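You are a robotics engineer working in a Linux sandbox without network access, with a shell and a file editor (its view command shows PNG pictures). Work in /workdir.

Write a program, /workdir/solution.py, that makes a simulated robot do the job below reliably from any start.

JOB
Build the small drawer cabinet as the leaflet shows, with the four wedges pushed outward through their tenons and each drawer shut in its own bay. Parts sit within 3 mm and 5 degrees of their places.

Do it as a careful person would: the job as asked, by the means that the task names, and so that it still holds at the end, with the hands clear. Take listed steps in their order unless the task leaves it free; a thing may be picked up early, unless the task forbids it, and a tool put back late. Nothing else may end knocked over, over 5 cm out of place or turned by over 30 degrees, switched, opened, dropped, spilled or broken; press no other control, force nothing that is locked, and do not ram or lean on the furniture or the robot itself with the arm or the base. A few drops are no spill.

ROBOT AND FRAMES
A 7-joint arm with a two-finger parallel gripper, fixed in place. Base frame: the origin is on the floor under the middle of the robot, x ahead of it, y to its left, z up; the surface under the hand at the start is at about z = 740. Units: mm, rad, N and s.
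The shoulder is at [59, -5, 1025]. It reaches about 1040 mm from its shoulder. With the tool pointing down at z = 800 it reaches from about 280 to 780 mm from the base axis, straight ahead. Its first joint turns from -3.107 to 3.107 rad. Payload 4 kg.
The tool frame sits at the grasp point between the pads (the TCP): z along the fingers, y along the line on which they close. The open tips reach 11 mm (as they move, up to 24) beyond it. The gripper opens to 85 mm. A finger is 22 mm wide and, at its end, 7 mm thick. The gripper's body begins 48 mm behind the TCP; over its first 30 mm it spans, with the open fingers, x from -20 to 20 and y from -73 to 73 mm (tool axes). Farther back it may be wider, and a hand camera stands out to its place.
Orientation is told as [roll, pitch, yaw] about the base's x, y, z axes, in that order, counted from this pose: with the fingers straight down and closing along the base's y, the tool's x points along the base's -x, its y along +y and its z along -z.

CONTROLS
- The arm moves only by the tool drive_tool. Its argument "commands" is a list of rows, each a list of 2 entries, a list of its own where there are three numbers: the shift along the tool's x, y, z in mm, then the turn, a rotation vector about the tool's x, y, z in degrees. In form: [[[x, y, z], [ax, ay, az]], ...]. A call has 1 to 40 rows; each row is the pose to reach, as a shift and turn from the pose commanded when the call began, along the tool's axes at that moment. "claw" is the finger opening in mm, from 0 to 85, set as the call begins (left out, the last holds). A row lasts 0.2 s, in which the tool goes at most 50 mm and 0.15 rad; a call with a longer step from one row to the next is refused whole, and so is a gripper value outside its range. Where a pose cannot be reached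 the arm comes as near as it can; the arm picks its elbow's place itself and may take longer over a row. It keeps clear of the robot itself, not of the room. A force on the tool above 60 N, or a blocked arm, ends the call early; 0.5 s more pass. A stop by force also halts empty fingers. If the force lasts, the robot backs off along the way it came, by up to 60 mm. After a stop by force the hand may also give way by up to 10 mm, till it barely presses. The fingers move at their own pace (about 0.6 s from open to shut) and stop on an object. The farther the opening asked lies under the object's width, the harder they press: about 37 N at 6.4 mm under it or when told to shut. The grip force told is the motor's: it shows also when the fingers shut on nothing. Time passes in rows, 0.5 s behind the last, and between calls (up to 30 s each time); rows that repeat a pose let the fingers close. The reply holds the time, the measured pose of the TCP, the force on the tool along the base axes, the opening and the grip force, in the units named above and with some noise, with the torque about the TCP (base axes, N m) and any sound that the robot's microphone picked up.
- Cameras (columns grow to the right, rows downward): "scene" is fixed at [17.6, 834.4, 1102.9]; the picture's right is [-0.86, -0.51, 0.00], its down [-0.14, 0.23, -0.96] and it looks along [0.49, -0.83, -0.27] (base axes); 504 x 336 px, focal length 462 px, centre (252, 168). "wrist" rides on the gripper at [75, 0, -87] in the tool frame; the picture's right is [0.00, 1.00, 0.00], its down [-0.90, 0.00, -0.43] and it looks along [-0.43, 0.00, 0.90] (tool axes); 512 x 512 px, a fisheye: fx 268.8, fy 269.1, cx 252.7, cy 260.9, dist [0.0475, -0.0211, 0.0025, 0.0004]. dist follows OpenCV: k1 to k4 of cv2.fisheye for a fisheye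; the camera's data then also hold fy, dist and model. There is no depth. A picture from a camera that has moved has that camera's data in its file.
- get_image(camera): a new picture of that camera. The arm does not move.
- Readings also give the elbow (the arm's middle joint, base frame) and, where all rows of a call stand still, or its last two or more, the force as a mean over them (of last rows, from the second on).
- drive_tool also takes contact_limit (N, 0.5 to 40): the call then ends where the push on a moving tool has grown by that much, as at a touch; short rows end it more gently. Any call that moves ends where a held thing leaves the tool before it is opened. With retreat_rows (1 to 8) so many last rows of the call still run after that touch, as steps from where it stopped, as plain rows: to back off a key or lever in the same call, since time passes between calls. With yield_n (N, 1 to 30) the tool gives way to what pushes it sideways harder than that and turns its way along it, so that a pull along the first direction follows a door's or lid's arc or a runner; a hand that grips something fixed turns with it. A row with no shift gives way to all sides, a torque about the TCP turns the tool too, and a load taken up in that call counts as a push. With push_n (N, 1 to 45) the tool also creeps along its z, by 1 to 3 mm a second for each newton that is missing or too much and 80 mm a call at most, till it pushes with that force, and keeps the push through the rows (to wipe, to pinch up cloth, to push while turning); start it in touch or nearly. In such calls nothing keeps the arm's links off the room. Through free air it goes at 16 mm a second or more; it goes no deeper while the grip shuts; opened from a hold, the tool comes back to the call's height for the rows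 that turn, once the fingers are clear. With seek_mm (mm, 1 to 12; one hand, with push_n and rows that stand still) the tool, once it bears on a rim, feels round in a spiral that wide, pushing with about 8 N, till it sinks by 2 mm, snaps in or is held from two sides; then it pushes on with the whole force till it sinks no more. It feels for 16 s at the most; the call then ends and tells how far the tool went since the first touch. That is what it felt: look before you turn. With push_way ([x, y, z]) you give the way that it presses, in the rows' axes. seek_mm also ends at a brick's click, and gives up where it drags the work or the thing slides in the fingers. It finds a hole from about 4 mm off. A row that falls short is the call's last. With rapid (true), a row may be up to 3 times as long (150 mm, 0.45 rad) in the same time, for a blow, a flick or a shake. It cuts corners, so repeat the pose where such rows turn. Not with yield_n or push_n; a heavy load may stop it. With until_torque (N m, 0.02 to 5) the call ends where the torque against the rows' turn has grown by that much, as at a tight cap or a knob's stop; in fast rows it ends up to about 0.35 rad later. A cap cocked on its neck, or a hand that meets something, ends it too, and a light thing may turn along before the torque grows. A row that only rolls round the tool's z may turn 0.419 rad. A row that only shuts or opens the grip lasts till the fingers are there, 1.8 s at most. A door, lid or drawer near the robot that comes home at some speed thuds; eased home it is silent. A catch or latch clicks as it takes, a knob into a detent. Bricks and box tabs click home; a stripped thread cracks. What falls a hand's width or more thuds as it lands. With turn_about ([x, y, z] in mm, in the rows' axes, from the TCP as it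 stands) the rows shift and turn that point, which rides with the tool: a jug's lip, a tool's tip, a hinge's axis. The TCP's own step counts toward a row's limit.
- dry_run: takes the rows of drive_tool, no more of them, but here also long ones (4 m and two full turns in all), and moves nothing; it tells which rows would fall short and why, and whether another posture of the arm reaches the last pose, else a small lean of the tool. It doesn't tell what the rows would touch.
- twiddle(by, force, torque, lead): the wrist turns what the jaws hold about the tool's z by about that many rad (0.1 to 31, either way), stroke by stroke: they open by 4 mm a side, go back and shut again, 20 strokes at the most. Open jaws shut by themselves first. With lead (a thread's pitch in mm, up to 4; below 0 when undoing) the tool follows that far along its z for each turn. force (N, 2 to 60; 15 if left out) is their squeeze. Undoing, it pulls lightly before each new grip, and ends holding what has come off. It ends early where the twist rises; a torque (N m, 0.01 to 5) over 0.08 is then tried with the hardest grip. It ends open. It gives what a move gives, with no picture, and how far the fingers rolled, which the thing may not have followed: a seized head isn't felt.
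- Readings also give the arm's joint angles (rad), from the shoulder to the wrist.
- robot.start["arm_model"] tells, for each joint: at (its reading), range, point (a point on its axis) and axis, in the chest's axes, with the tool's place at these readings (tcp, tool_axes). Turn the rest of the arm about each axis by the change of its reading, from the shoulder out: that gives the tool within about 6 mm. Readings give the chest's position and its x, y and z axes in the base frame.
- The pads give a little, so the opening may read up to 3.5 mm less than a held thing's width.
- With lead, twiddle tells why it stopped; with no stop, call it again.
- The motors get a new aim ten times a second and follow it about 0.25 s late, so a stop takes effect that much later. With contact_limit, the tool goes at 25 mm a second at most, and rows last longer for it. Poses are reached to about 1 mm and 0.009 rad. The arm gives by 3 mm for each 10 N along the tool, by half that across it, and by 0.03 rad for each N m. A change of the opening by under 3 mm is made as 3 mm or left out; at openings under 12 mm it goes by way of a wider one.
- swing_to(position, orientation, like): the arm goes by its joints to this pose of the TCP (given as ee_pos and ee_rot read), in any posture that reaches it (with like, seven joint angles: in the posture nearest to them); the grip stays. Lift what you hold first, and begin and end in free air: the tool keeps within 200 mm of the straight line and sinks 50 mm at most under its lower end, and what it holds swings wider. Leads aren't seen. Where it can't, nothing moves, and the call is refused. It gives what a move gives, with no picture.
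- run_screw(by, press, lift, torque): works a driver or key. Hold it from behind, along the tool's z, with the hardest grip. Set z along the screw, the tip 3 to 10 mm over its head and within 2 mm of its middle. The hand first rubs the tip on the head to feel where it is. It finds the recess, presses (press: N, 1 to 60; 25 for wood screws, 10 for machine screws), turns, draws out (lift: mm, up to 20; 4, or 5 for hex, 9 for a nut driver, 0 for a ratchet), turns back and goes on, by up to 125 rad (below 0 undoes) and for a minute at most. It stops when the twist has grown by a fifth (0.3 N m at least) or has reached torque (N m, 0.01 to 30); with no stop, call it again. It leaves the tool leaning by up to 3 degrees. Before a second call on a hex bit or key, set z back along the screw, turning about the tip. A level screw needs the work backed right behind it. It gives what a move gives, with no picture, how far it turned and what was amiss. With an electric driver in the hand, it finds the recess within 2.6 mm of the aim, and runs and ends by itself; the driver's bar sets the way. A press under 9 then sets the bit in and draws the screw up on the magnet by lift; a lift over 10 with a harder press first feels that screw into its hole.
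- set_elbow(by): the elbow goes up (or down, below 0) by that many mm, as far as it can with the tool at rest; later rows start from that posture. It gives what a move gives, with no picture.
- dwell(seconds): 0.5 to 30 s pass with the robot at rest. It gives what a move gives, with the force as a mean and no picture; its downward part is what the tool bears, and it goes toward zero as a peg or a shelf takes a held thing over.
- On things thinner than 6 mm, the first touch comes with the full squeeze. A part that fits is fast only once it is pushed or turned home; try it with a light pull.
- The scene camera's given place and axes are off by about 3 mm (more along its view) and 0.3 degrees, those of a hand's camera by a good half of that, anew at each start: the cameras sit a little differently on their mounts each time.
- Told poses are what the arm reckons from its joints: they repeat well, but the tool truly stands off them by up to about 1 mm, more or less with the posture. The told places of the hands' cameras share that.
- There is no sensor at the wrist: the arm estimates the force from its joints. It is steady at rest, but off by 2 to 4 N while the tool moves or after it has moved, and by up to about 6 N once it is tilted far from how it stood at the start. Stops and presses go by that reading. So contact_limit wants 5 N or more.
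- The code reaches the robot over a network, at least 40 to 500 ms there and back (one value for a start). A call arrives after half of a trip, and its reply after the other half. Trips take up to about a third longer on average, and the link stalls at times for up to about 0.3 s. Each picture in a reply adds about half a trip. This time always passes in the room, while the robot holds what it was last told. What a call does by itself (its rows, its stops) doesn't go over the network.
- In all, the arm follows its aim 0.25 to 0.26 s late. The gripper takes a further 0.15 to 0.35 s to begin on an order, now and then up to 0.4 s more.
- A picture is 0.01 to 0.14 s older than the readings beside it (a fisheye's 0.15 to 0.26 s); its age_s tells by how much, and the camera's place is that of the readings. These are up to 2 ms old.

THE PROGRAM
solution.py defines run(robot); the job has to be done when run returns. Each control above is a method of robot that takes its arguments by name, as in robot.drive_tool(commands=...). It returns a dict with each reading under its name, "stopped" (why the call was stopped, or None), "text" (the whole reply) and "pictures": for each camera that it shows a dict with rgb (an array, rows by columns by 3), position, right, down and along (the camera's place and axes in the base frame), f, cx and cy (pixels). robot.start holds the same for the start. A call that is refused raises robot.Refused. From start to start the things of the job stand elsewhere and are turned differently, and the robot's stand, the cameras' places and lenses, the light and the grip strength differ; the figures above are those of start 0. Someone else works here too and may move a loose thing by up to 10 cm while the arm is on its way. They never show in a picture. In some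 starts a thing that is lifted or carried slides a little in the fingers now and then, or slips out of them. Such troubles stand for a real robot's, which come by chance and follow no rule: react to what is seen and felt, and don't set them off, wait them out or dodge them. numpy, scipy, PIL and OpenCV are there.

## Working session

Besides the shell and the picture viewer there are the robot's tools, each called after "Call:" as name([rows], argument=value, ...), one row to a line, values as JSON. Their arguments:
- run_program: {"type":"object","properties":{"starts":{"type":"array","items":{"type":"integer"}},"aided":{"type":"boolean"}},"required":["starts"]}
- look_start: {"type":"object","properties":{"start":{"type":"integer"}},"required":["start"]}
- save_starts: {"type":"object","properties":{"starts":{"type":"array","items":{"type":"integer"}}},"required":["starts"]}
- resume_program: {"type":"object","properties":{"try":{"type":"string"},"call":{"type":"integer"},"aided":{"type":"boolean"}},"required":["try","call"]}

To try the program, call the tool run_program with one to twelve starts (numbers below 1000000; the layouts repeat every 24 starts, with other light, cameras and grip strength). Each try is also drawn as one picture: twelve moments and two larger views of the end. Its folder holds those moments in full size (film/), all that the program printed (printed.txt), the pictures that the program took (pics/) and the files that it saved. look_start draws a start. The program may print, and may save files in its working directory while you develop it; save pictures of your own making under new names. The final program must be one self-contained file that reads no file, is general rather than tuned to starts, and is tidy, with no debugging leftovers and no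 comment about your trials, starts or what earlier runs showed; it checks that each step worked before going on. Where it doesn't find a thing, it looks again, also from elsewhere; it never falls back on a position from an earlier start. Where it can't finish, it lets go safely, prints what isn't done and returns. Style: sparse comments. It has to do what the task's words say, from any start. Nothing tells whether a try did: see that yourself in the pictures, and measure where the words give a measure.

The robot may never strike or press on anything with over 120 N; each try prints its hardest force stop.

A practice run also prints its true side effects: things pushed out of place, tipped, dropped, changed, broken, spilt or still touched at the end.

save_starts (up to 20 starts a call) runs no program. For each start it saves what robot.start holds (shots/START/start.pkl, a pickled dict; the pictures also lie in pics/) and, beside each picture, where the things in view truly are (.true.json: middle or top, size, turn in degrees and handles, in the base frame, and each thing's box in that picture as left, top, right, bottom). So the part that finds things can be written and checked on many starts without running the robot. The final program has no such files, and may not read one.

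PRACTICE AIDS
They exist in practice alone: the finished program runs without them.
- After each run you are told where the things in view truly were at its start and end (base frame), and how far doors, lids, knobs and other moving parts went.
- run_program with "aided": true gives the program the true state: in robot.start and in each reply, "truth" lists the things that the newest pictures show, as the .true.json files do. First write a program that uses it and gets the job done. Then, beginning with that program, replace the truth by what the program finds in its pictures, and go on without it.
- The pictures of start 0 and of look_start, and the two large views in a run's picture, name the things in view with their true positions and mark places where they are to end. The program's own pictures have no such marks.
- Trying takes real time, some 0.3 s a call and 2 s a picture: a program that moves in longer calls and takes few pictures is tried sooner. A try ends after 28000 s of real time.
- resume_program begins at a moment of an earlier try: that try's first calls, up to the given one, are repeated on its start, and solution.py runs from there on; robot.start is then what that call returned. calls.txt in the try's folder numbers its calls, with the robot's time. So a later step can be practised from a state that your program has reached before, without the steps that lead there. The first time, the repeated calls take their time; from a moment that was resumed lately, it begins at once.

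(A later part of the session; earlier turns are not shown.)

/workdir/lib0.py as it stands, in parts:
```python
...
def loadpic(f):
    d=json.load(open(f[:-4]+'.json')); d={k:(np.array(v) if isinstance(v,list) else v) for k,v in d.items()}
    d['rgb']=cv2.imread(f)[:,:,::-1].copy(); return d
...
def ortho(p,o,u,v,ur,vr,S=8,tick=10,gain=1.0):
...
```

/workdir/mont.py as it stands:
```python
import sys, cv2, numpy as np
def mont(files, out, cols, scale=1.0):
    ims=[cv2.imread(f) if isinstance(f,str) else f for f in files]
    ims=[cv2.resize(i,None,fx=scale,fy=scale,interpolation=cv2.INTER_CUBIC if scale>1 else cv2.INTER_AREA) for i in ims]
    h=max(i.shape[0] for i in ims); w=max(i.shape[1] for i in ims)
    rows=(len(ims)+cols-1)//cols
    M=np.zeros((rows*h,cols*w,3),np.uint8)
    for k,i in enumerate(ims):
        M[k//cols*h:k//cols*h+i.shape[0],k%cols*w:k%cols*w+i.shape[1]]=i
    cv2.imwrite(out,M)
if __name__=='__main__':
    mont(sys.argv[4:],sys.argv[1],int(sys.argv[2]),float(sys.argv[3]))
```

View /workdir/tmp/b.png

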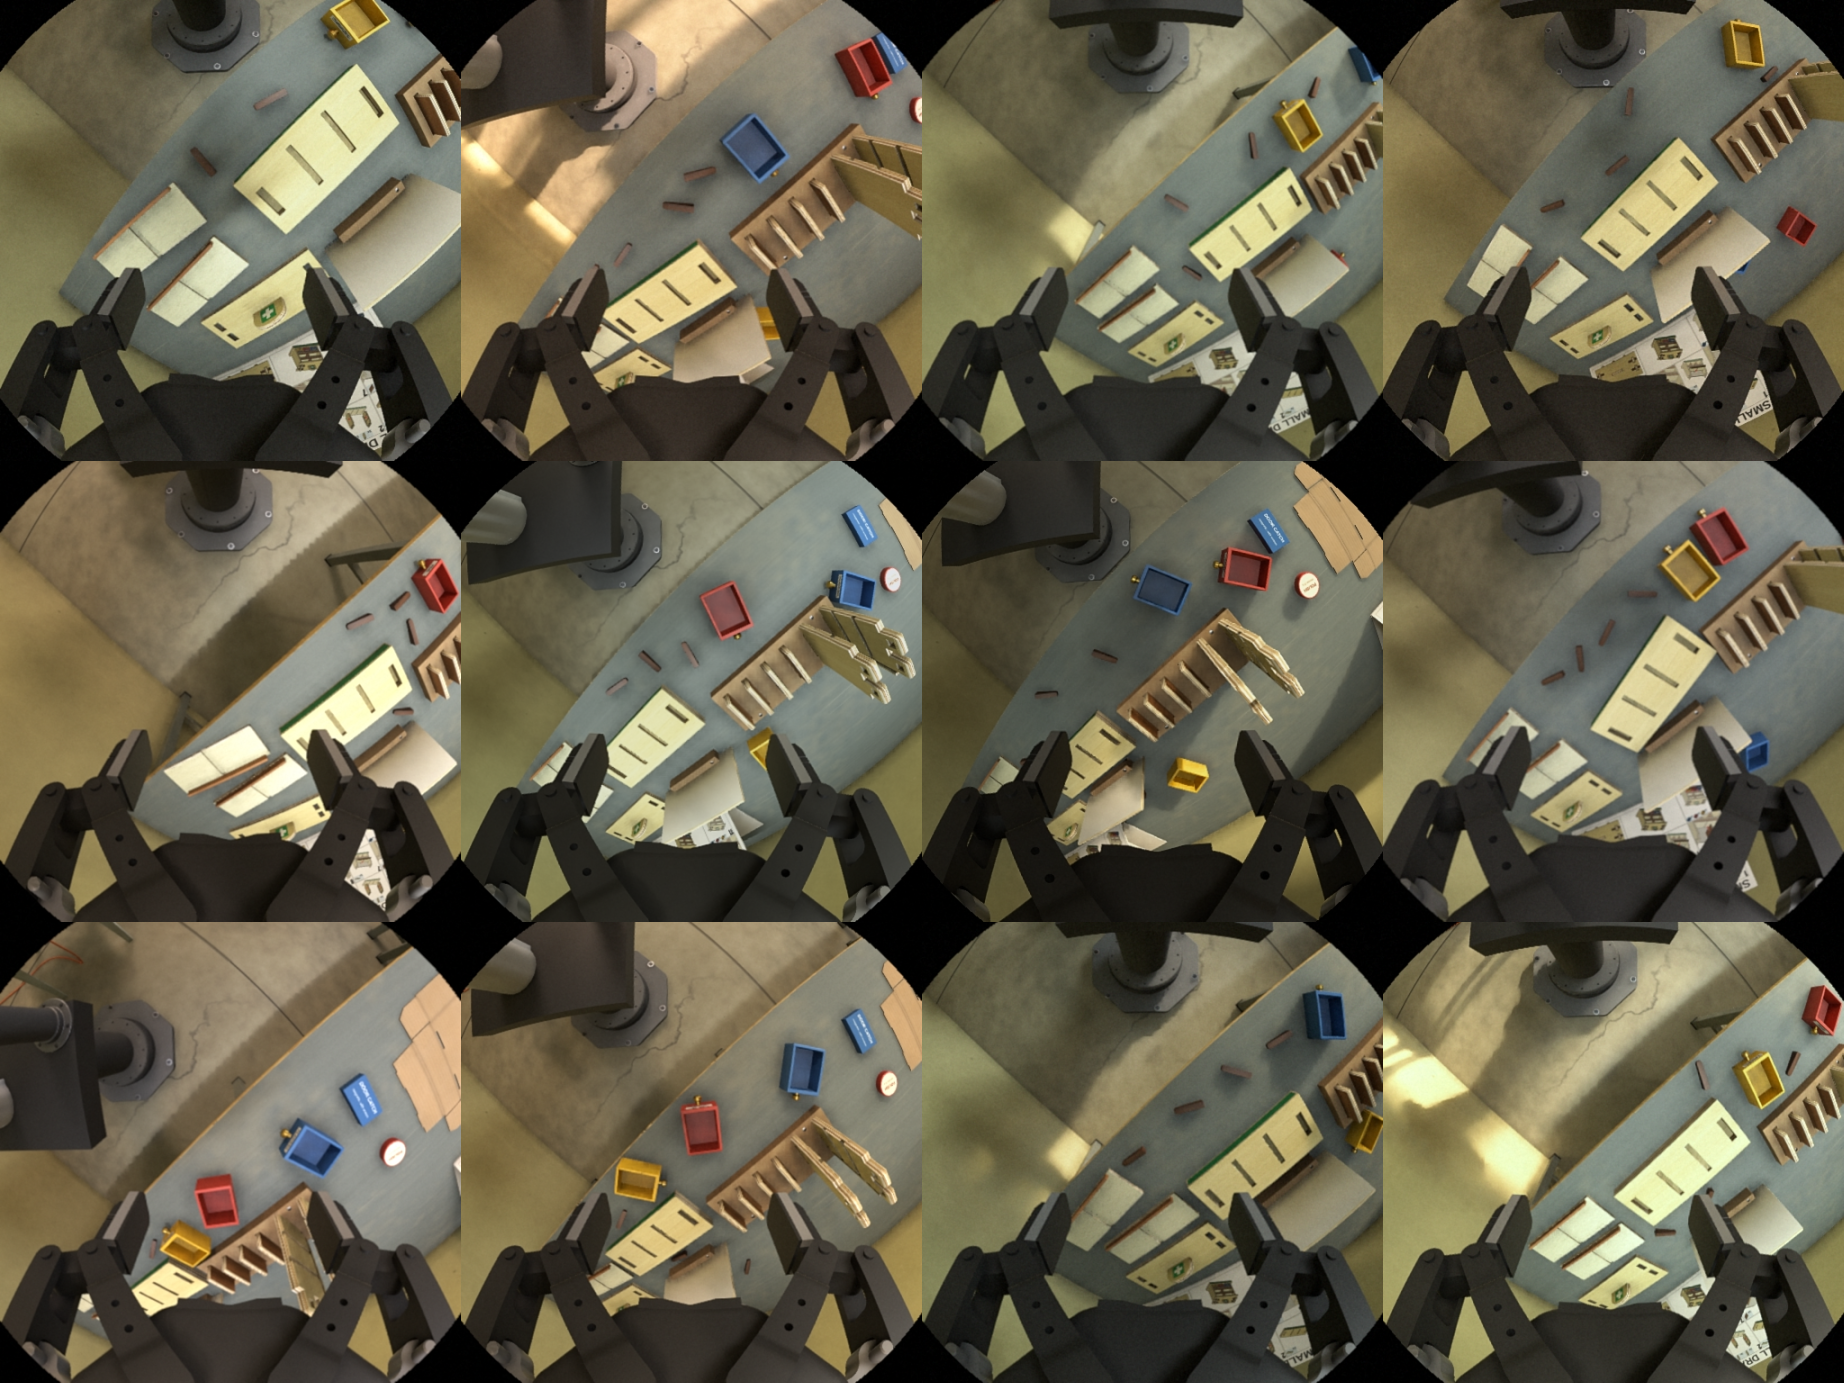

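```bash
cd /workdir; cat > base1.py <<'E'
import numpy as np, cv2, pickle
from scipy.spatial.transform import Rotation as Rot
np.set_printoptions(precision=2,suppress=True,linewidth=170)
R0=np.diag([-1.,1.,-1.])
def rot(r=0,p=0,y=0):
    return Rot.from_euler('xyz',[r,p,y],degrees=True).as_matrix()@R0
def rz(a): c,s=np.cos(a),np.sin(a); return np.array([[c,-s,0],[s,c,0],[0,0,1]])
def ry(a): c,s=np.cos(a),np.sin(a); return np.array([[c,0,s],[0,1,0],[-s,0,c]])
S=np.array([60,0,1024.9]);L1,L2,L3=420.8,314.4,309.5
def ik(p,R,psi=0):
    W=np.array(p)-L3*R[:,2]; v=W-S; d=np.linalg.norm(v); u=v/d
    c=(d*d-L1*L1-L2*L2)/(2*L1*L2)
    if abs(c)>1: return None
    q4=np.arccos(c); a=(d*d+L1*L1-L2*L2)/(2*d); h=np.sqrt(L1*L1-a*a)
    n=np.cross([0,0,1],u); n/=np.linalg.norm(n); up=np.cross(u,n)
    w=np.cos(psi)*up+np.sin(psi)*n
    z3=(a*u+h*w)/L1; y3=np.cross(w,u); R3=np.c_[np.cross(y3,z3),y3,z3]
    def zyz(M): return np.arctan2(M[1,2],M[0,2]),np.arccos(np.clip(M[2,2],-1,1)),np.arctan2(M[2,1],-M[2,0])
    q1,q2,q3=zyz(R3)
    if abs(q3)>np.pi/2: q1=(q1+2*np.pi)%(2*np.pi)-np.pi; q2=-q2; q3=(q3+2*np.pi)%(2*np.pi)-np.pi
    q5,q6,q7=zyz((R3@ry(q4)).T@R@np.diag([-1,-1,1]))
    return np.array([q1,q2,-q3,q4,-q5,q6,-q7])
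class Arm:
    def __init__(s,robot):
        s.r=robot; s.take(robot.start)
    def take(s,d):
        s.d=d; s.p=np.array(d['ee_pos'],float); s.R=Rot.from_euler('xyz',d['ee_rot']).as_matrix()@R0; s.q=np.array(d['joint angles'])
        return d
    def rep(s,t,p,R):
        d=s.d
        print(t,np.round(p,1),'err',s.p-p,np.degrees(Rot.from_matrix(s.R@R.T).as_rotvec()),d['stopped'],d['force'],d['clock'],s.q)
    def move(s,p,R=None,step=40,hold=0,**kw):
        R=s.R if R is None else R
        dp=s.R.T@(np.array(p,float)-s.p); rv=Rot.from_matrix(s.R.T@R).as_rotvec()
        n=int(max(1,np.ceil(np.linalg.norm(dp)/step),np.ceil(np.linalg.norm(rv)/0.13)))
        rows=[[(dp*k/n).tolist(),np.degrees(rv*k/n).tolist()] for k in list(range(1,n+1))+[n]*hold]
        d=s.take(s.r.drive_tool(commands=rows,**kw)); s.rep('move',p,R)
        return d
    def swing(s,p,R,psi=0):
        q=ik(p,R,psi); print('like',q)
        try: s.take(s.r.swing_to(position=list(map(float,p)),orientation=Rot.from_matrix(R@R0).as_euler('xyz').tolist(),like=q.tolist()))
        except s.r.Refused as e: print('refused',e)
        s.rep('swing',p,R)
    def claw(s,w):
        d=s.take(s.r.drive_tool(commands=[[[0,0,0],[0,0,0]]],claw=w)); print('claw',w,d['finger_gap'],d['grasp_force'],d['clock'])
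    def pic(s,cam='wrist'):
        d=s.r.get_image(camera=cam); return d['pictures'][cam]
E
cat base1.py > solution.py; cat >> solution.py <<'E'
def run(robot):
    a=Arm(robot)
    def s(name):
        a.pic('scene'); print('PIC',name)
    R=rot(0,0,180)
    a.swing([500,-100,1000],R); print(a.d['text'])
    for k in range(5): a.move([500,-100,1000],R)
    a.take(robot.dwell(seconds=1)); a.rep('dwell',[500,-100,1000],R)
    for k in range(1,7):
        a.take(robot.drive_tool(commands=[[[0,0,5],[0,0,0]]])); a.rep('step',[500,-100,1000-5*k],R)
    for k in range(1,7):
        a.take(robot.drive_tool(commands=[[[0.3,0,0],[0,0,0]]])); a.rep('step',[500+.3*k,-100,970],R)
    print(robot.dry_run(commands=[[[500,0,0],[0,0,0]]]))
    a.claw(30)
    a.swing([574,332,1020],R); a.move([574,332,990],R); a.move([574,332,935],R);a.move([574,332,935],R); a.pic(); a.claw(0); a.pic()
    a.move([574,332,975],R,step=10); a.move([540,332,1090],R)
    C=np.array([155,603,1105.]); Y=-59.2
    a.swing(C,rot(0,0,Y+270)); s('side a')
    a.swing(C,rot(0,0,Y+320)); s('side b')
    a.swing(C,rot(0,0,Y+360)); s('side c')
    a.swing(C,rot(0,0,Y+90)); s('side d')
    a.swing([574,332,1050],R); a.move([574,332,975],R);a.move([574,332,975],R); a.move([574,332,935],R,contact_limit=10); a.claw(30)
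    a.move([574,332,1020],R); a.swing([574,148,1020],R)
    a.move([574,148,850],R); a.move([574,148,805],R); a.pic(); a.claw(0); a.pic()
    a.move([574,148,850],R,step=10); a.move([500,148,1050],R)
    D=np.array([128,650,1075.])
    a.swing(D,rot(0,0,Y+270)); s('div a')
    a.swing(D,rot(0,0,Y+360)); s('div b')
    a.swing([520,148,1050],R);a.move([574,148,850],R);a.move([574,148,850],R)
    a.move([574,148,805],R,contact_limit=10); a.claw(30); a.move([520,148,1000],R)
    R=rot(0,0,96); a.swing([410,36,900],R); a.move([410,36,800],R); a.pic(); a.move([410,36,767],R); a.pic(); a.claw(0); a.pic(); a.move([410,36,1050],R)
    a.swing(D-[0,0,15],rot(0,0,Y+270)); s('wedge')
    a.swing([410,36,1050],R); a.move([410,36,800],R); a.move([410,36,767],R); a.claw(30); a.move([410,36,950],R)
    R=rot(0,0,92); P=np.array([433+35,-274,0])
    a.swing(P+[0,0,950],R); a.move(P+[0,0,820],R); a.pic(); a.move(P+[0,0,776],R); a.pic(); a.claw(0); a.pic(); a.move(P+[0,0,1050],R); a.pic()
    a.swing([420,150,1080],rot(0,0,150))
    D=np.array([145,620,1090.])
    a.swing(D,rot(0,0,Y+270)); s('shelf')
    a.swing(D,rot(0,0,Y+180)); s('shelf')
    a.swing(D+[30,-50,20],rot(30,0,Y+90)); s('shelf')
    a.swing(D-[0,0,70],rot(0,0,Y+90)); s('shelf')
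E
```

```text
(no output)
```

Call:
run_program(starts=[0])

```text
start 0: the program crashed; ended at 83 s after 52 calls; force stops 0; side effects: kc divider3 is still touched; picture: runs/007_start0/film.png
truly, at the start (base frame, mm): cabinet plinth middle [522.0, -30.0, 752.0], turned -90.0 degrees; left cabinet side middle [574.0, 382.0, 850.0], turned -90.0 degrees; right cabinet side middle [574.0, 332.0, 850.0], turned -90.0 degrees; white back panel middle [647.0, -30.0, 822.0], turned -90.0 degrees; brown divider middle [574.0, 280.0, 775.0], turned -90.0 degrees; brown divider middle [574.0, 236.0, 775.0], turned -90.0 degrees; brown divider middle [574.0, 192.0, 775.0], turned -90.0 degrees; brown divider middle [574.0, 148.0, 775.0], turned -90.0 degrees; lipped shelf middle [433.0, -275.0, 751.0], turned 92.0 degrees; lipped shelf middle [548.0, -369.0, 751.0], turned 88.0 degrees; crested top board middle [662.0, -288.0, 769.0], turned -91.0 degrees; dark wedge middle [410.0, 36.0, 748.0], turned 96.0 degrees; dark wedge middle [725.0, 121.0, 748.0], turned -51.0 degrees; dark wedge middle [395.0, -30.0, 748.0], turned 23.0 degrees; dark wedge middle [600.0, -9.0, 748.0], turned -88.0 degrees; blue drawer middle [474.0, 407.0, 760.0], turned 176.0 degrees
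truly, at the end (base frame, mm): cabinet plinth middle [522.0, -30.0, 752.0], turned -90.0 degrees; left cabinet side middle [575.0, 332.0, 842.0], turned -90.0 degrees; right cabinet side middle [572.0, 340.0, 852.0], turned -90.0 degrees; white back panel middle [647.0, -30.0, 822.0], turned -90.0 degrees; brown divider middle [574.0, 280.0, 775.0], turned -90.0 degrees; brown divider middle [574.0, 236.0, 775.0], turned -90.0 degrees; brown divider middle [574.0, 192.0, 775.0], turned -90.0 degrees; brown divider middle [500.0, 147.0, 1020.0], turned -90.0 degrees; lipped shelf middle [433.0, -275.0, 751.0], turned 92.0 degrees; lipped shelf middle [548.0, -369.0, 751.0], turned 88.0 degrees; crested top board middle [662.0, -288.0, 769.0], turned -91.0 degrees; dark wedge middle [410.0, 36.0, 748.0], turned 96.0 degrees; dark wedge middle [725.0, 121.0, 748.0], turned -51.0 degrees; dark wedge middle [395.0, -30.0, 748.0], turned 23.0 degrees; dark wedge middle [600.0, -9.0, 748.0], turned -88.0 degrees; blue drawer middle [474.0, 407.0, 760.0], turned 176.0 degrees
.    1.94  2.26]
swing [ 155.  603. 1105.] err [ 0.   0.5 -0.1] [ 0.    0.   -0.09] None [0.5, -0.8, -0.8] 54.8 [ 1.4   0.86 -0.06  0.34  0.05  1.94  2.25]
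PIC side d
like [ 0.57  0.79  0.    0.65 -0.    1.7  -0.57]
swing [ 574  332 1050] err [-2.3  3.7  1.7] [2.12 0.41 0.26] None [-1.3, 5.3, 0.2] 64.2 [ 0.57  0.78  0.03  0.67 -0.05  1.68 -0.55]
move [574 332 975] err [ 2.7 -0.4  4.3] [ 1.2  -0.63  0.03] None [0.4, 7.2, 3.7] 65.3 [ 0.56  0.78 -0.01  0.91 -0.01  1.44 -0.56]
move [574 332 975] err [0.7 0.5 1.1] [-0.23 -0.63 -0.09] None [1.2, 6.7, 5.4] 66.2 [ 0.57  0.79  0.    0.9   0.01  1.45 -0.58]
move [574 332 935] err [-1.   2.2  9.7] [ 2.52 -0.11  0.09] stopped in row 2: the force on the tool changed by as much as was asked; the commanded pose now lies on the row's line, as far along as the tool got [-0.2, 5.1, 2.1] 68.9 [ 0.55  0.79 -0.02  1.   -0.02  1.33 -0.56]
claw 30 29.6 0.3 70.5
move [ 574  332 1020] err [ 0.2 -1.6 -4.9] [-2.29  0.4  -0.08] None [0.7, -0.7, -0.3] 71.7 [ 0.59  0.81  0.01  0.73  0.02  1.63 -0.58]
like [ 0.28  0.56 -0.    1.17 -0.    1.41 -0.28]
swing [ 574  148 1020] err [ 0.4 -0.1  0. ] [0.   0.   0.09] None [0.9, -0.5, 0.8] 73.8 [ 0.28  0.56  0.    1.17 -0.    1.41 -0.27]
move [574 148 850] err [-0.4  0.1  0.2] [-0.11  0.11  0.21] None [1.0, -0.7, 0.2] 75.5 [ 0.28  0.72  0.    1.46  0.    0.96 -0.28]
move [574 148 805] err [0.3 0.2 0.1] [ 0.11 -0.17 -0.21] None [0.1, -0.7, 0.8] 76.7 [ 0.28  0.79  0.    1.5  -0.    0.85 -0.28]
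claw 0 8.8 36.5 78.7
move [574 148 850] err [-0.1  0.2 -0.5] [-0.11  0.11 -0.21] None [1.3, 0.0, -0.8] 80.7 [ 0.28  0.72  0.    1.46  0.    0.96 -0.28]
move [ 500  148 1050] err [-0.4 -0.7  0.3] [ 0.   -0.11  0.32] None [-0.5, -1.8, 0.1] 82.8 [ 0.32  0.37 -0.01  1.38  0.    1.39 -0.32]
like None
Traceback (most recent call last):
  File "solution.py", line 74, in run
    a.swing(D,rot(0,0,Y+270)); s('div a')
    ~~~~~~~^^^^^^^^^^^^^^^^^^
  File "solution.py", line 41, in swing
    try: s.take(s.r.swing_to(position=list(map(float,p)),orientation=Rot.from_matrix(R@R0).as_euler('xyz').tolist(),like=q.tolist()))
                                                                                                                         ^^^^^^^^
AttributeError: 'NoneType' object has no attribute 'tolist'
```

```bash
cd /workdir; d=$(ls -d runs/*|tail -1); ls $d/pics/*.png | xargs -n1 basename | tr '\n' ' '; head -48 $d/printed.txt | cut -c1-220; F=($d/pics/*scene.png); python3 mont.py tmp/a.png 4 1 ${F[@]:1:20}
```

```text
000_scene.png 000_wrist.png 031_wrist.png 033_wrist.png 039_scene.png 041_scene.png 043_scene.png 046_scene.png 059_wrist.png 061_wrist.png like [-0.22  0.38 -0.    1.54 -0.    1.23  0.22]
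swing [ 500 -100 1000] err [ 0.1 -0.2  0.4] [ 0.06  0.17 -0.21] None [0.0, -1.4, 0.0] 8.3 [-0.25  0.38 -0.03  1.53  0.01  1.23  0.21]
clock: 8.3
ee_pos: [500.1, -100.2, 1000.4]
ee_rot: [-0.001, -0.003, 3.138]
force: [0.0, -1.4, 0.0]
torque: [0.0, -0.01, 0.08]
finger_gap: 85.3
grasp_force: 0.2
joint angles: [-0.25, 0.382, -0.03, 1.531, 0.01, 1.232, 0.213]
elbow: [210.0, -43.8, 1415.1]
chest position: [0.2, 0.1, 1024.9]
chest axes: [[1.0, 0.0, 0.0], [0.0, 1.0, 0.0], [0.0, 0.0, 1.0]]
move [ 500 -100 1000] err [-0.1  0.6 -0.4] [-0.29 -0.12  0.32] None [0.0, -1.1, 0.1] 9.3 [-0.24  0.38 -0.03  1.54  0.02  1.22  0.21]
move [ 500 -100 1000] err [-0.1 -0.4 -0.4] [ 0.11  0.17 -0.21] None [-0.3, -1.4, 1.3] 10.2 [-0.25  0.38 -0.03  1.53  0.01  1.23  0.21]
move [ 500 -100 1000] err [ 0.3 -0.3  0.8] [ 0.4  -0.29  0.32] None [-0.1, -1.3, 2.0] 11.1 [-0.26  0.38 -0.03  1.54  0.01  1.23  0.23]
move [ 500 -100 1000] err [-0.1 -0.1 -0.9] [-0.29  0.   -0.15] None [0.5, -0.9, 0.6] 12.1 [-0.24  0.38 -0.03  1.54  0.02  1.22  0.21]
move [ 500 -100 1000] err [-0.4  0.1  0.8] [ 0.12  0.23 -0.21] None [1.4, -0.7, 0.5] 12.9 [-0.25  0.38 -0.03  1.53  0.01  1.23  0.21]
dwell [ 500 -100 1000] err [-0.2  0.1  0.5] [ 0.12  0.23 -0.21] None [1.1, 0.0, -0.2] 14.7 [-0.25  0.38 -0.03  1.53  0.01  1.23  0.21]
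step [ 500 -100  995] err [ 0.1 -0.1  0.8] [ 0.12  0.23 -0.21] None [0.4, -0.6, 0.1] 15.6 [-0.25  0.39 -0.03  1.54  0.01  1.22  0.21]
step [ 500 -100  990] err [-0.6  1.   0.3] [ 0.12  0.29 -0.21] None [0.0, -1.1, 0.7] 16.5 [-0.25  0.39 -0.03  1.55  0.01  1.2   0.21]
step [ 500 -100  985] err [0.  0.4 0.2] [ 0.12  0.23 -0.21] None [0.5, -1.1, 0.7] 17.4 [-0.25  0.39 -0.03  1.56  0.01  1.19  0.21]
step [ 500 -100  980] err [-0.3  0.3  0.6] [ 0.12  0.29 -0.21] None [0.4, -1.6, 0.1] 18.3 [-0.25  0.4  -0.03  1.57  0.01  1.18  0.21]
step [ 500 -100  975] err [0.1 0.1 0.4] [ 0.12  0.23 -0.21] None [0.8, -1.1, 1.3] 19.2 [-0.25  0.4  -0.03  1.58  0.01  1.16  0.21]
step [ 500 -100  970] err [-0.2  0.4  0.4] [ 0.12  0.29 -0.21] None [-0.4, -0.1, 0.3] 20.2 [-0.25  0.41 -0.03  1.59  0.01  1.15  0.21]
step [ 500.3 -100.   970. ] err [-0.3  0.3  0.6] [ 0.12  0.23 -0.21] None [-0.2, -0.1, 0.3] 21.1 [-0.25  0.41 -0.03  1.59  0.01  1.15  0.21]
step [ 500.6 -100.   970. ] err [-0.6  0.3  0.6] [ 0.12  0.23 -0.21] None [-0.3, 0.0, 0.3] 22.1 [-0.25  0.41 -0.03  1.59  0.01  1.15  0.21]
step [ 500.9 -100.   970. ] err [0.3 1.  0.6] [ 0.12  0.23 -0.21] None [-0.1, -2.1, 0.7] 23.0 [-0.25  0.41 -0.03  1.59  0.01  1.15  0.21]
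step [ 501.2 -100.   970. ] err [-0.1  0.9  0.5] [ 0.12  0.23 -0.21] None [-0.1, -2.1, 0.8] 23.9 [-0.25  0.41 -0.03  1.59  0.01  1.15  0.21]
step [ 501.5 -100.   970. ] err [-0.3  0.9  0.6] [ 0.12  0.23 -0.21] None [0.0, -2.0, 0.7] 24.8 [-0.25  0.41 -0.03  1.59  0.01  1.15  0.21]
step [ 501.8 -100.   970. ] err [-0.5 -0.3  0.5] [ 0.12  0.23 -0.21] None [0.8, -1.2, 0.1] 25.7 [-0.25  0.41 -0.03  1.59  0.01  1.15  0.21]
{'stopped': None, 'text': 'would fall short: row 1 (row 1: joint 4 at its end (1 is at the shoulder); short by 259.0 mm and 0.0 rad; no clear posture reaches the last pose from here)', 'would fall short': 'row 1 (row 1: 
claw 30 30.4 0.0 27.7
like [ 0.57  0.79 -0.    0.76 -0.    1.59 -0.57]
swing [ 574  332 1020] err [0.1 0.3 0. ] [ 0.17  0.23 -0.21] None [-1.2, -1.9, 1.3] 31.0 [ 0.57  0.79  0.    0.76 -0.    1.59 -0.57]
move [574 332 990] err [ 0.1 -0.7  0.4] [-0.17 -0.    0.32] None [1.1, -1.4, 0.0] 32.0 [ 0.57  0.79  0.    0.85  0.    1.5  -0.57]
move [574 332 935] err [-0.5  0.2  0.3] [-0.12 -0.29 -0.32] None [0.9, -1.4, 1.1] 33.1 [ 0.57  0.81  0.    0.99  0.    1.34 -0.58]
move [574 332 935] err [ 0.2  0.1 -1.1] [0.29 0.   0.21] None [-0.5, -0.3, 0.7] 34.0 [ 0.57  0.81 -0.01  0.99 -0.    1.34 -0.56]
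claw 0 12.0 36.6 35.9
move [574 332 975] err [0.6 0.5 0.5] [0.17 0.29 0.21] None [-0.1, -1.2, -2.1] 37.9 [ 0.57  0.8  -0.    0.88 -0.    1.46 -0.56]
move [ 540  332 1090] err [-0.7  0.7 -1.6] [-0.4   0.23 -0.32] None [0.7, -1.4, -0.2] 39.2 [ 0.61  0.71  0.    0.68  0.    1.75 -0.61]
like [ 1.41  0.85 -0.    0.35 -0.    1.94 -0.88]
swing [ 155.  603. 1105.] err [-0.3  0.1  0.5] [ 0.12 -0.2   0.  ] None [0.4, -2.1, -1.0] 42.1 [ 1.4   0.85 -0.07  0.35  0.06  1.94 -0.89]
PIC side a
like [ 1.41  0.85 -0.    0.35 -0.    1.94 -0.  ]
swing [ 155.  603. 1105.] err [ 0.3  0.2 -0.1] [-0.15 -0.21 -0.21] None [0.7, -1.7, -0.4] 45.8 [ 1.41  0.86 -0.02  0.34  0.02  1.94 -0.01]
PIC side b
like [ 1.41  0.85 -0.    0.35 -0.    1.94  0.69]
```

View /workdir/tmp/a.png

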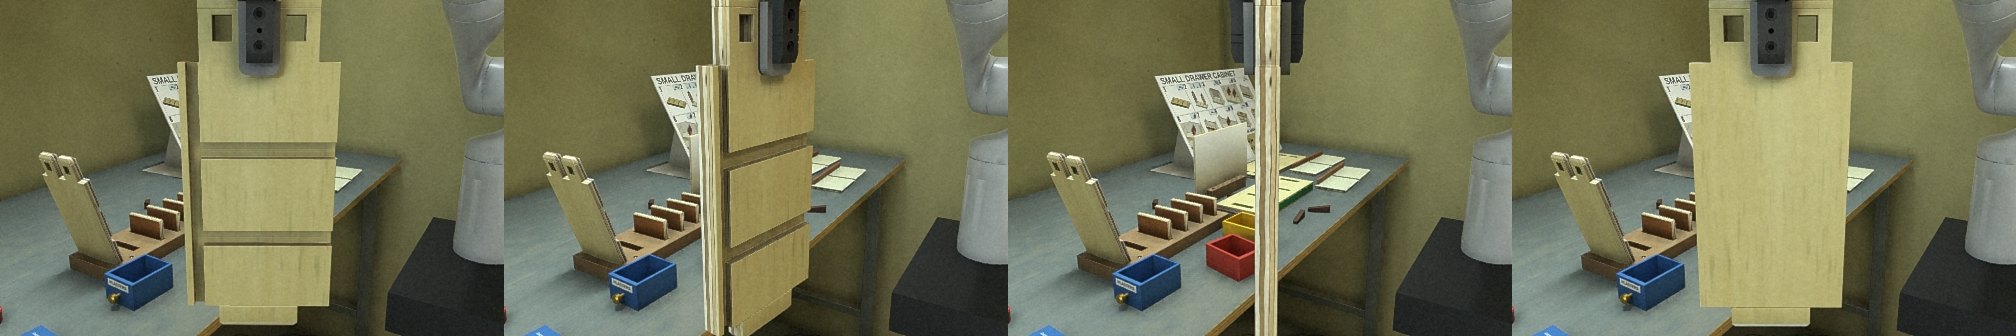

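```bash
cd /workdir; cat > tmp/v.py <<'E'
import sys; sys.path.insert(0,'.')
from lib0 import *
from mont import mont
L=lambda n,c='scene': loadpic('runs/007_start0/pics/%03d_%s.png'%(n,c))
def R(y): return Rot.from_euler('z',y,degrees=True).as_matrix()@R0
C=np.array([155,603,1105.]); Y=-59.2
ims=[]
for n,y,off in ((39,270,6),(46,90,-6)):
    r=R(Y+y); s=np.sign(r[:,1]@(L(n)['position']-C))
    ims.append(ortho(L(n),C+r[:,1]*6*s,r[:,0],r[:,2],(-55,55),(-25,195),7,gain=1.2))
r=R(Y+360); s=np.sign(r[:,0]@(L(43)['position']-C)); print(s)
ims.append(ortho(L(43),C+r[:,0]*45*s,r[:,1],r[:,2],(-20,20),(-25,195),7,gain=1.2))
cv2.imwrite('tmp/a.png',np.hstack(ims))
E
python3 tmp/v.py
```

```text
1.0
```

View /workdir/tmp/a.png

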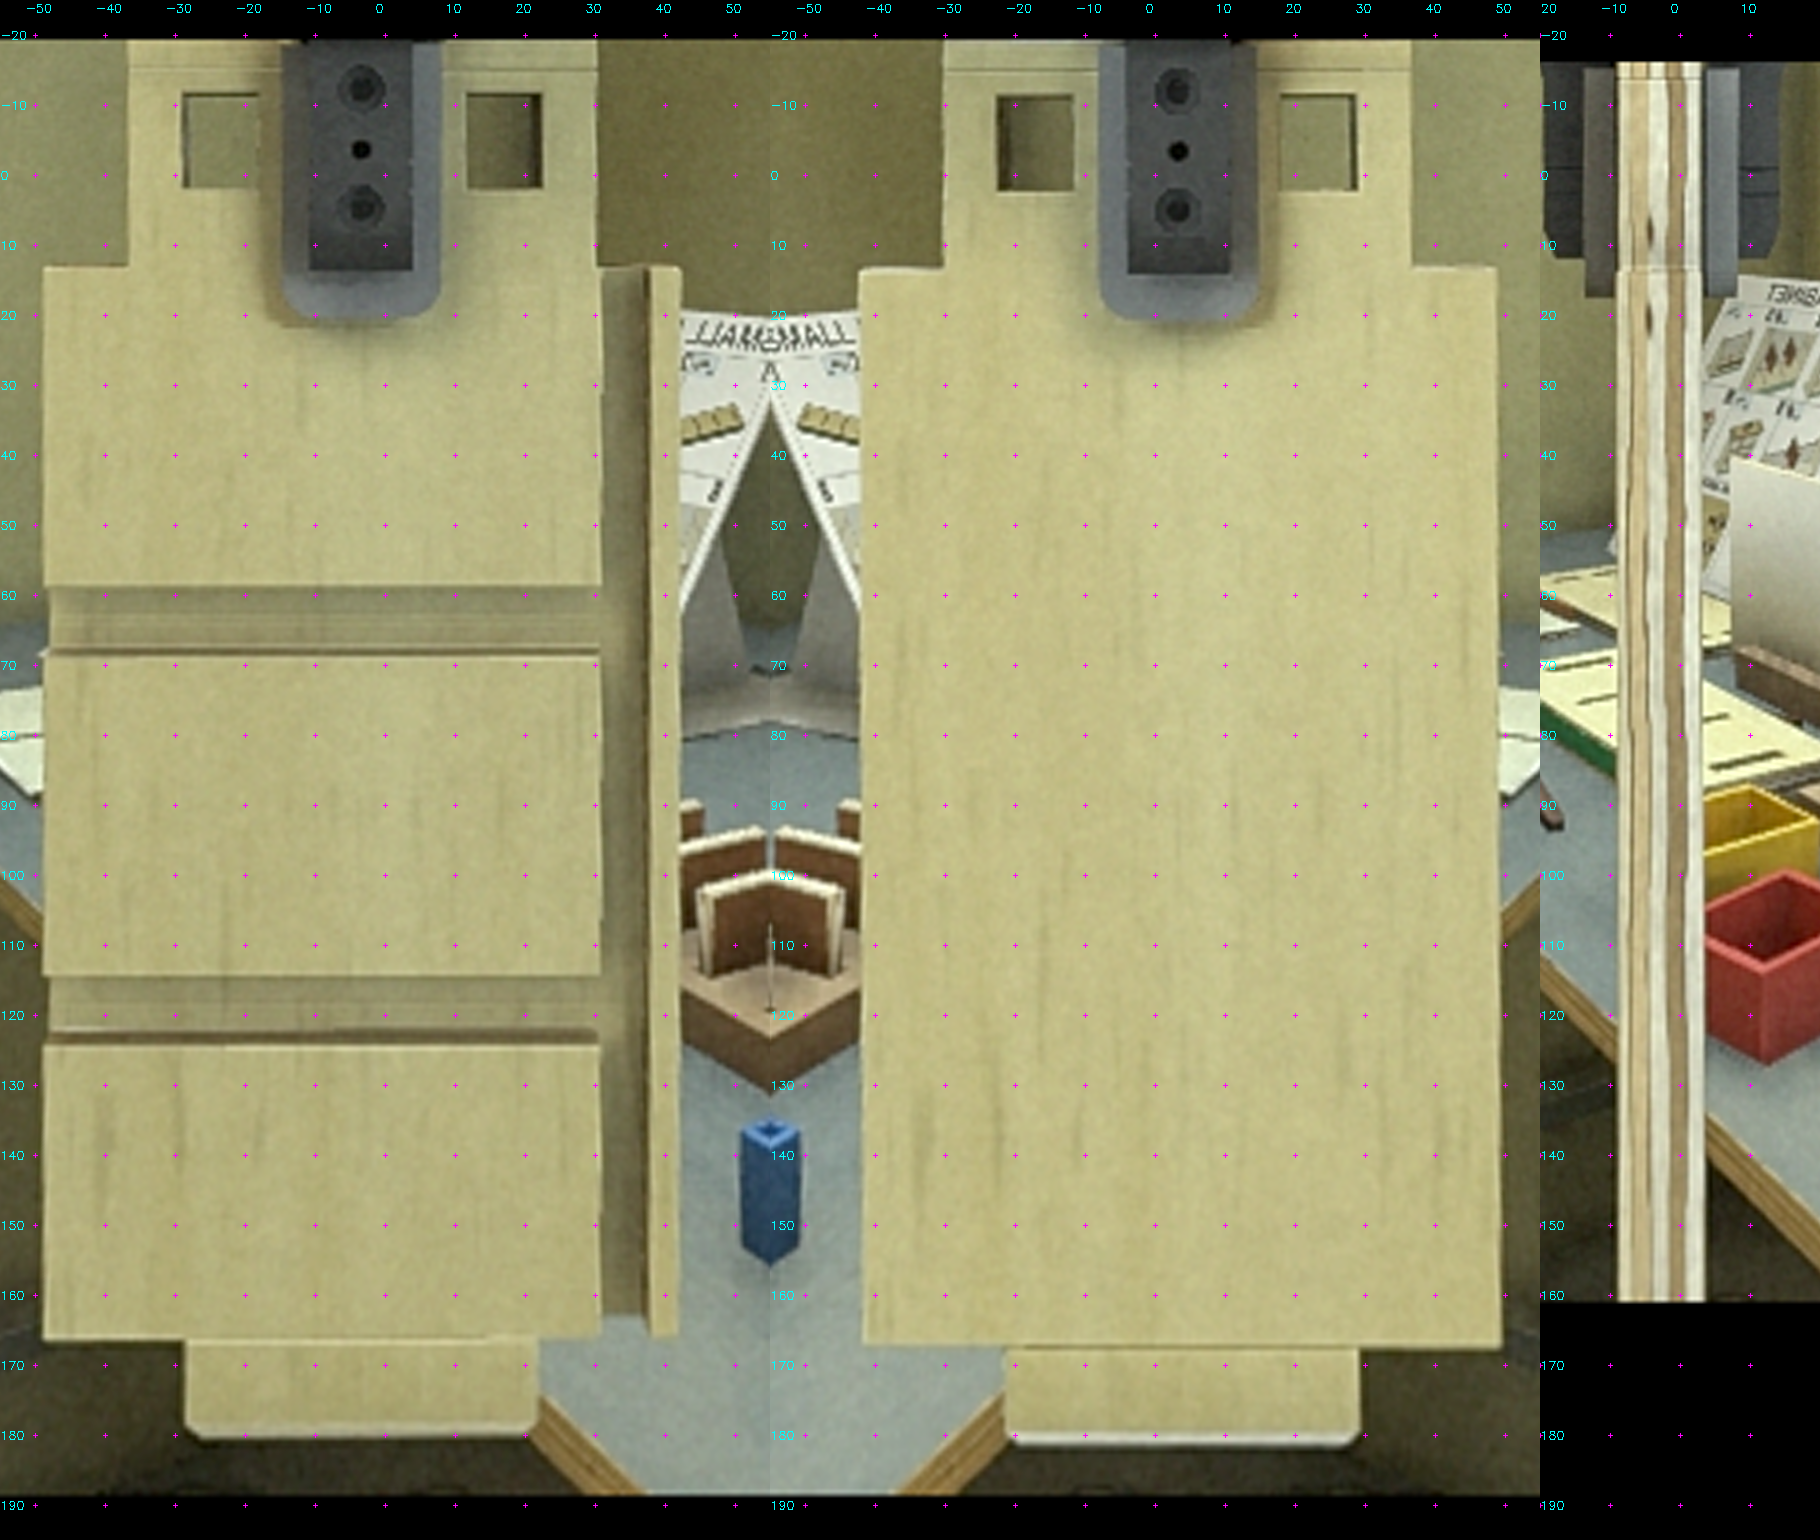

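```bash
cd /workdir; cat base1.py > solution.py; cat >> solution.py <<'E'
def run(robot):
    a=Arm(robot)
    def s(name):
        a.pic('scene'); print('PIC',name)
    Y=-59.2
    R=rot(0,0,180); a.claw(30)
    a.swing([520,148,1000],R)
    a.move([574,148,850],R); a.move([574,148,812],R); a.pic(); a.claw(0); a.pic()
    a.move([574,148,850],R,step=10); a.move([480,148,1080],R)
    D=np.array([140,628,1080.])
    a.swing(D,rot(0,0,Y+270)); s('div a')
    a.swing(D,rot(0,0,Y+360)); s('div b')
    a.swing([480,148,1080],R);a.move([574,148,850],R);a.move([574,148,850],R)
    a.move([574,148,812],R,contact_limit=10); a.claw(30); a.move([480,148,1000],R)
    R=rot(0,0,96); a.swing([410,36,900],R); a.move([410,36,800],R); a.pic(); a.move([410,36,767],R); a.pic(); a.claw(0); a.pic(); a.move([410,36,1050],R)
    a.swing(D-[0,0,15],rot(0,0,Y+270)); s('wedge')
    a.swing([410,36,1050],R); a.move([410,36,800],R); a.move([410,36,767],R); a.claw(30); a.move([410,36,950],R)
    R=rot(0,0,92); P=np.array([433+35,-274,0])
    a.swing(P+[0,0,950],R); a.move(P+[0,0,820],R); a.pic(); a.move(P+[0,0,776],R); a.pic(); a.claw(0); a.pic(); a.move(P+[0,0,1050],R); a.pic()
    a.swing([420,150,1080],rot(0,0,150))
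    D=np.array([150,612,1090.])
    a.swing(D,rot(0,0,Y+270)); s('shelf')
    a.swing(D,rot(0,0,Y+180)); s('shelf')
    a.swing(D+[30,-50,20],rot(30,0,Y+90)); s('shelf')
    a.swing(D-[0,0,70],rot(0,0,Y+90)); s('shelf')
    a.swing([420,150,1080],rot(0,0,150))
    a.swing(P+[0,0,950],R); a.move(P+[0,0,800],R);a.move(P+[0,0,776],R); a.claw(30); a.move(P+[0,0,950],R)
    R=rot(0,0,89); P=np.array([662,-288,0])
    a.swing(P+[-30,0,950],R); a.move(P+[0,0,860],R); a.pic(); a.move(P+[0,0,790],R); a.pic(); a.claw(0); a.pic(); a.move(P+[0,0,830],R); a.move(P+[-150,0,1050],R); a.pic()
    a.swing([420,150,1080],rot(0,0,150))
    a.swing(D,rot(0,0,Y+270)); s('top')
    a.swing(D+[30,-50,20],rot(40,0,Y+90)); s('top')
    a.swing(D,rot(0,0,Y+90)); s('top')
E
```

```text
(no output)
```

Call:
run_program(starts=[0], aided=true)

```text
start 0: the program ran to its end; ended at 160 s after 75 calls; force stops 0; side effects: kc top is still touched; picture: runs/008_start0/film.png
truly, at the start (base frame, mm): cabinet plinth middle [522.0, -30.0, 752.0], turned -90.0 degrees; left cabinet side middle [574.0, 382.0, 850.0], turned -90.0 degrees; right cabinet side middle [574.0, 332.0, 850.0], turned -90.0 degrees; white back panel middle [647.0, -30.0, 822.0], turned -90.0 degrees; brown divider middle [574.0, 280.0, 775.0], turned -90.0 degrees; brown divider middle [574.0, 236.0, 775.0], turned -90.0 degrees; brown divider middle [574.0, 192.0, 775.0], turned -90.0 degrees; brown divider middle [574.0, 148.0, 775.0], turned -90.0 degrees; lipped shelf middle [433.0, -275.0, 751.0], turned 92.0 degrees; lipped shelf middle [548.0, -369.0, 751.0], turned 88.0 degrees; crested top board middle [662.0, -288.0, 769.0], turned -91.0 degrees; dark wedge middle [410.0,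 36.0, 748.0], turned 96.0 degrees; dark wedge middle [725.0, 121.0, 748.0], turned -51.0 degrees; dark wedge middle [395.0, -30.0, 748.0], turned 23.0 degrees; dark wedge middle [600.0, -9.0, 748.0], turned -88.0 degrees; blue drawer middle [474.0, 407.0, 760.0], turned 176.0 degrees
truly, at the end (base frame, mm): cabinet plinth middle [522.0, -30.0, 752.0], turned -90.0 degrees; left cabinet side middle [574.0, 382.0, 850.0], turned -90.0 degrees; right cabinet side middle [574.0, 332.0, 850.0], turned -90.0 degrees; white back panel middle [647.0, -30.0, 822.0], turned -90.0 degrees; brown divider middle [574.0, 280.0, 775.0], turned -90.0 degrees; brown divider middle [574.0, 236.0, 775.0], turned -90.0 degrees; brown divider middle [574.0, 192.0, 775.0], turned -90.0 degrees; brown divider middle [574.0, 148.0, 775.0], turned -90.0 degrees; lipped shelf middle [431.0, -276.0, 751.0], turned 92.0 degrees; lipped shelf middle [548.0, -369.0, 751.0], turned 88.0 degrees; crested top board middle [150.0, 611.0, 1069.0], turned -149.0 degrees; dark wedge middle [410.0, 36.0, 748.0], turned 96.0 degrees; dark wedge middle [725.0, 121.0, 748.0], turned -51.0 degrees; dark wedge middle [395.0, -30.0, 748.0], turned 23.0 degrees; dark wedge middle [600.0, -9.0, 748.0], turned -88.0 degrees; blue drawer middle [474.0, 407.0, 760.0], turned 176.0 degrees
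0.81  0.    0.72 -0.    1.62  2.25]
swing [ 150.  612. 1020.] err [-0.4 -0.1 -0.4] [-0.16  0.04 -0.2 ] None [1.3, -1.3, -0.1] 105.1 [ 1.4   0.81 -0.06  0.71  0.04  1.62  2.23]
PIC shelf
like [ 0.39  0.19 -0.    1.54 -0.    1.42 -0.92]
swing [ 420  150 1080] err [ 0.1 -0.3 -0.1] [-0.1   0.06  0.  ] None [1.1, -0.5, 0.4] 115.4 [ 0.4   0.19  0.01  1.54 -0.    1.42 -0.91]
like [-0.59  0.51 -0.    1.49  0.    1.14 -0.94]
swing [ 468 -274  950] err [ 0.1 -0.1 -0.6] [-0.18  0.11  0.02] None [1.3, -0.8, -0.3] 118.7 [-0.57  0.51  0.04  1.5  -0.02  1.13 -0.93]
move [ 468 -274  800] err [0.1 0.7 0.8] [ 0.3  -0.28  0.13] None [1.3, -0.2, 0.1] 120.3 [-0.57  0.72  0.04  1.68 -0.05  0.74 -0.9 ]
move [ 468 -274  776] err [ 0.1 -0.3  0.4] [0.16 0.24 0.02] None [0.0, -1.8, 2.7] 121.2 [-0.58  0.77  0.02  1.68 -0.02  0.7  -0.93]
claw 30 30.0 0.1 122.5
move [ 468 -274  950] err [-0.1  1.3 -0.1] [-0.17  0.05 -0.38] None [1.0, -1.1, 0.9] 124.4 [-0.56  0.51  0.05  1.5  -0.02  1.13 -0.93]
like [-0.47  0.89 -0.    0.77 -0.    1.48 -1.12]
swing [ 632 -288  950] err [ 0.5  0.2 -0.1] [ 0.29 -0.01 -0.02] None [0.0, 0.0, -0.1] 127.1 [-0.47  0.9   0.01  0.77 -0.01  1.48 -1.11]
move [ 662 -288  860] err [ 0.  -0.9  0.9] [-0.28  0.12 -0.13] None [0.1, -0.9, 1.4] 128.4 [-0.45  1.03 -0.01  0.76  0.01  1.34 -1.15]
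move [ 662 -288  790] err [-0.3  0.4 -0.5] [-0.28  0.12 -0.13] None [0.2, -0.7, -0.4] 130.0 [-0.45  1.1  -0.    0.85  0.01  1.19 -1.15]
claw 0 12.0 37.4 131.8
move [ 662 -288  830] err [ 0.3 -0.1 -0.1] [-0.12 -0.17 -0.13] None [-0.3, -1.5, -1.7] 133.2 [-0.45  1.06 -0.    0.81  0.    1.27 -1.14]
move [ 512 -288 1050] err [ 1.1 -1.   0.4] [0.12 0.4  0.5 ] None [0.4, 0.1, -1.3] 135.6 [-0.58  0.57 -0.02  1.07  0.01  1.51 -1.02]
like [ 0.39  0.19 -0.    1.54 -0.    1.42 -0.92]
swing [ 420  150 1080] err [-0.2  0.  -0.2] [0.   0.   0.11] None [1.1, -1.6, -2.4] 139.3 [ 0.38  0.19 -0.02  1.54  0.    1.42 -0.92]
like [ 1.42  0.87  0.    0.37 -0.    1.91 -0.89]
swing [ 150.  612. 1090.] err [-0.5  0.5 -0.2] [-0.01 -0.21  0.  ] None [1.5, -0.3, -0.5] 143.3 [ 1.42  0.87 -0.06  0.36  0.05  1.91 -0.9 ]
PIC top
like [ 1.05  0.35  0.    1.46 -0.69  1.06  2.89]
swing [ 180.  562. 1110.] err [ 0.3  0.3 -0.2] [-0.05 -0.16  0.08] None [1.3, 1.5, -2.0] 155.3 [ 0.99  0.35 -0.09  1.45 -0.65  1.04  2.86]
PIC top
like [ 1.42  0.87  0.    0.37 -0.    1.91  2.25]
swing [ 150.  612. 1090.] err [ 0.2 -0.1  0. ] [ 0.1   0.06 -0.2 ] None [1.4, -1.4, -2.0] 159.2 [ 1.43  0.87  0.05  0.37 -0.04  1.9   2.26]
PIC top
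```

```bash
cd /workdir; d=$(ls -d runs/*|tail -1); ls $d/pics/*.png | xargs -n1 basename | tr '\n' ' '; F=($d/pics/*scene.png);G=($d/pics/*wrist.png); python3 mont.py tmp/a.png 4 1 ${F[@]:1:20}; python3 mont.py tmp/b.png 4 1 ${G[@]:2:20}
```

```text
000_scene.png 000_wrist.png 006_wrist.png 009_wrist.png 014_scene.png 017_scene.png 029_wrist.png 031_wrist.png 033_wrist.png 037_scene.png 047_wrist.png 049_wrist.png 051_wrist.png 054_wrist.png 058_scene.png 061_scene.png 063_scene.png 066_scene.png 077_wrist.png 080_wrist.png 082_wrist.png 085_wrist.png 089_scene.png 092_scene.png 094_scene.png 
```

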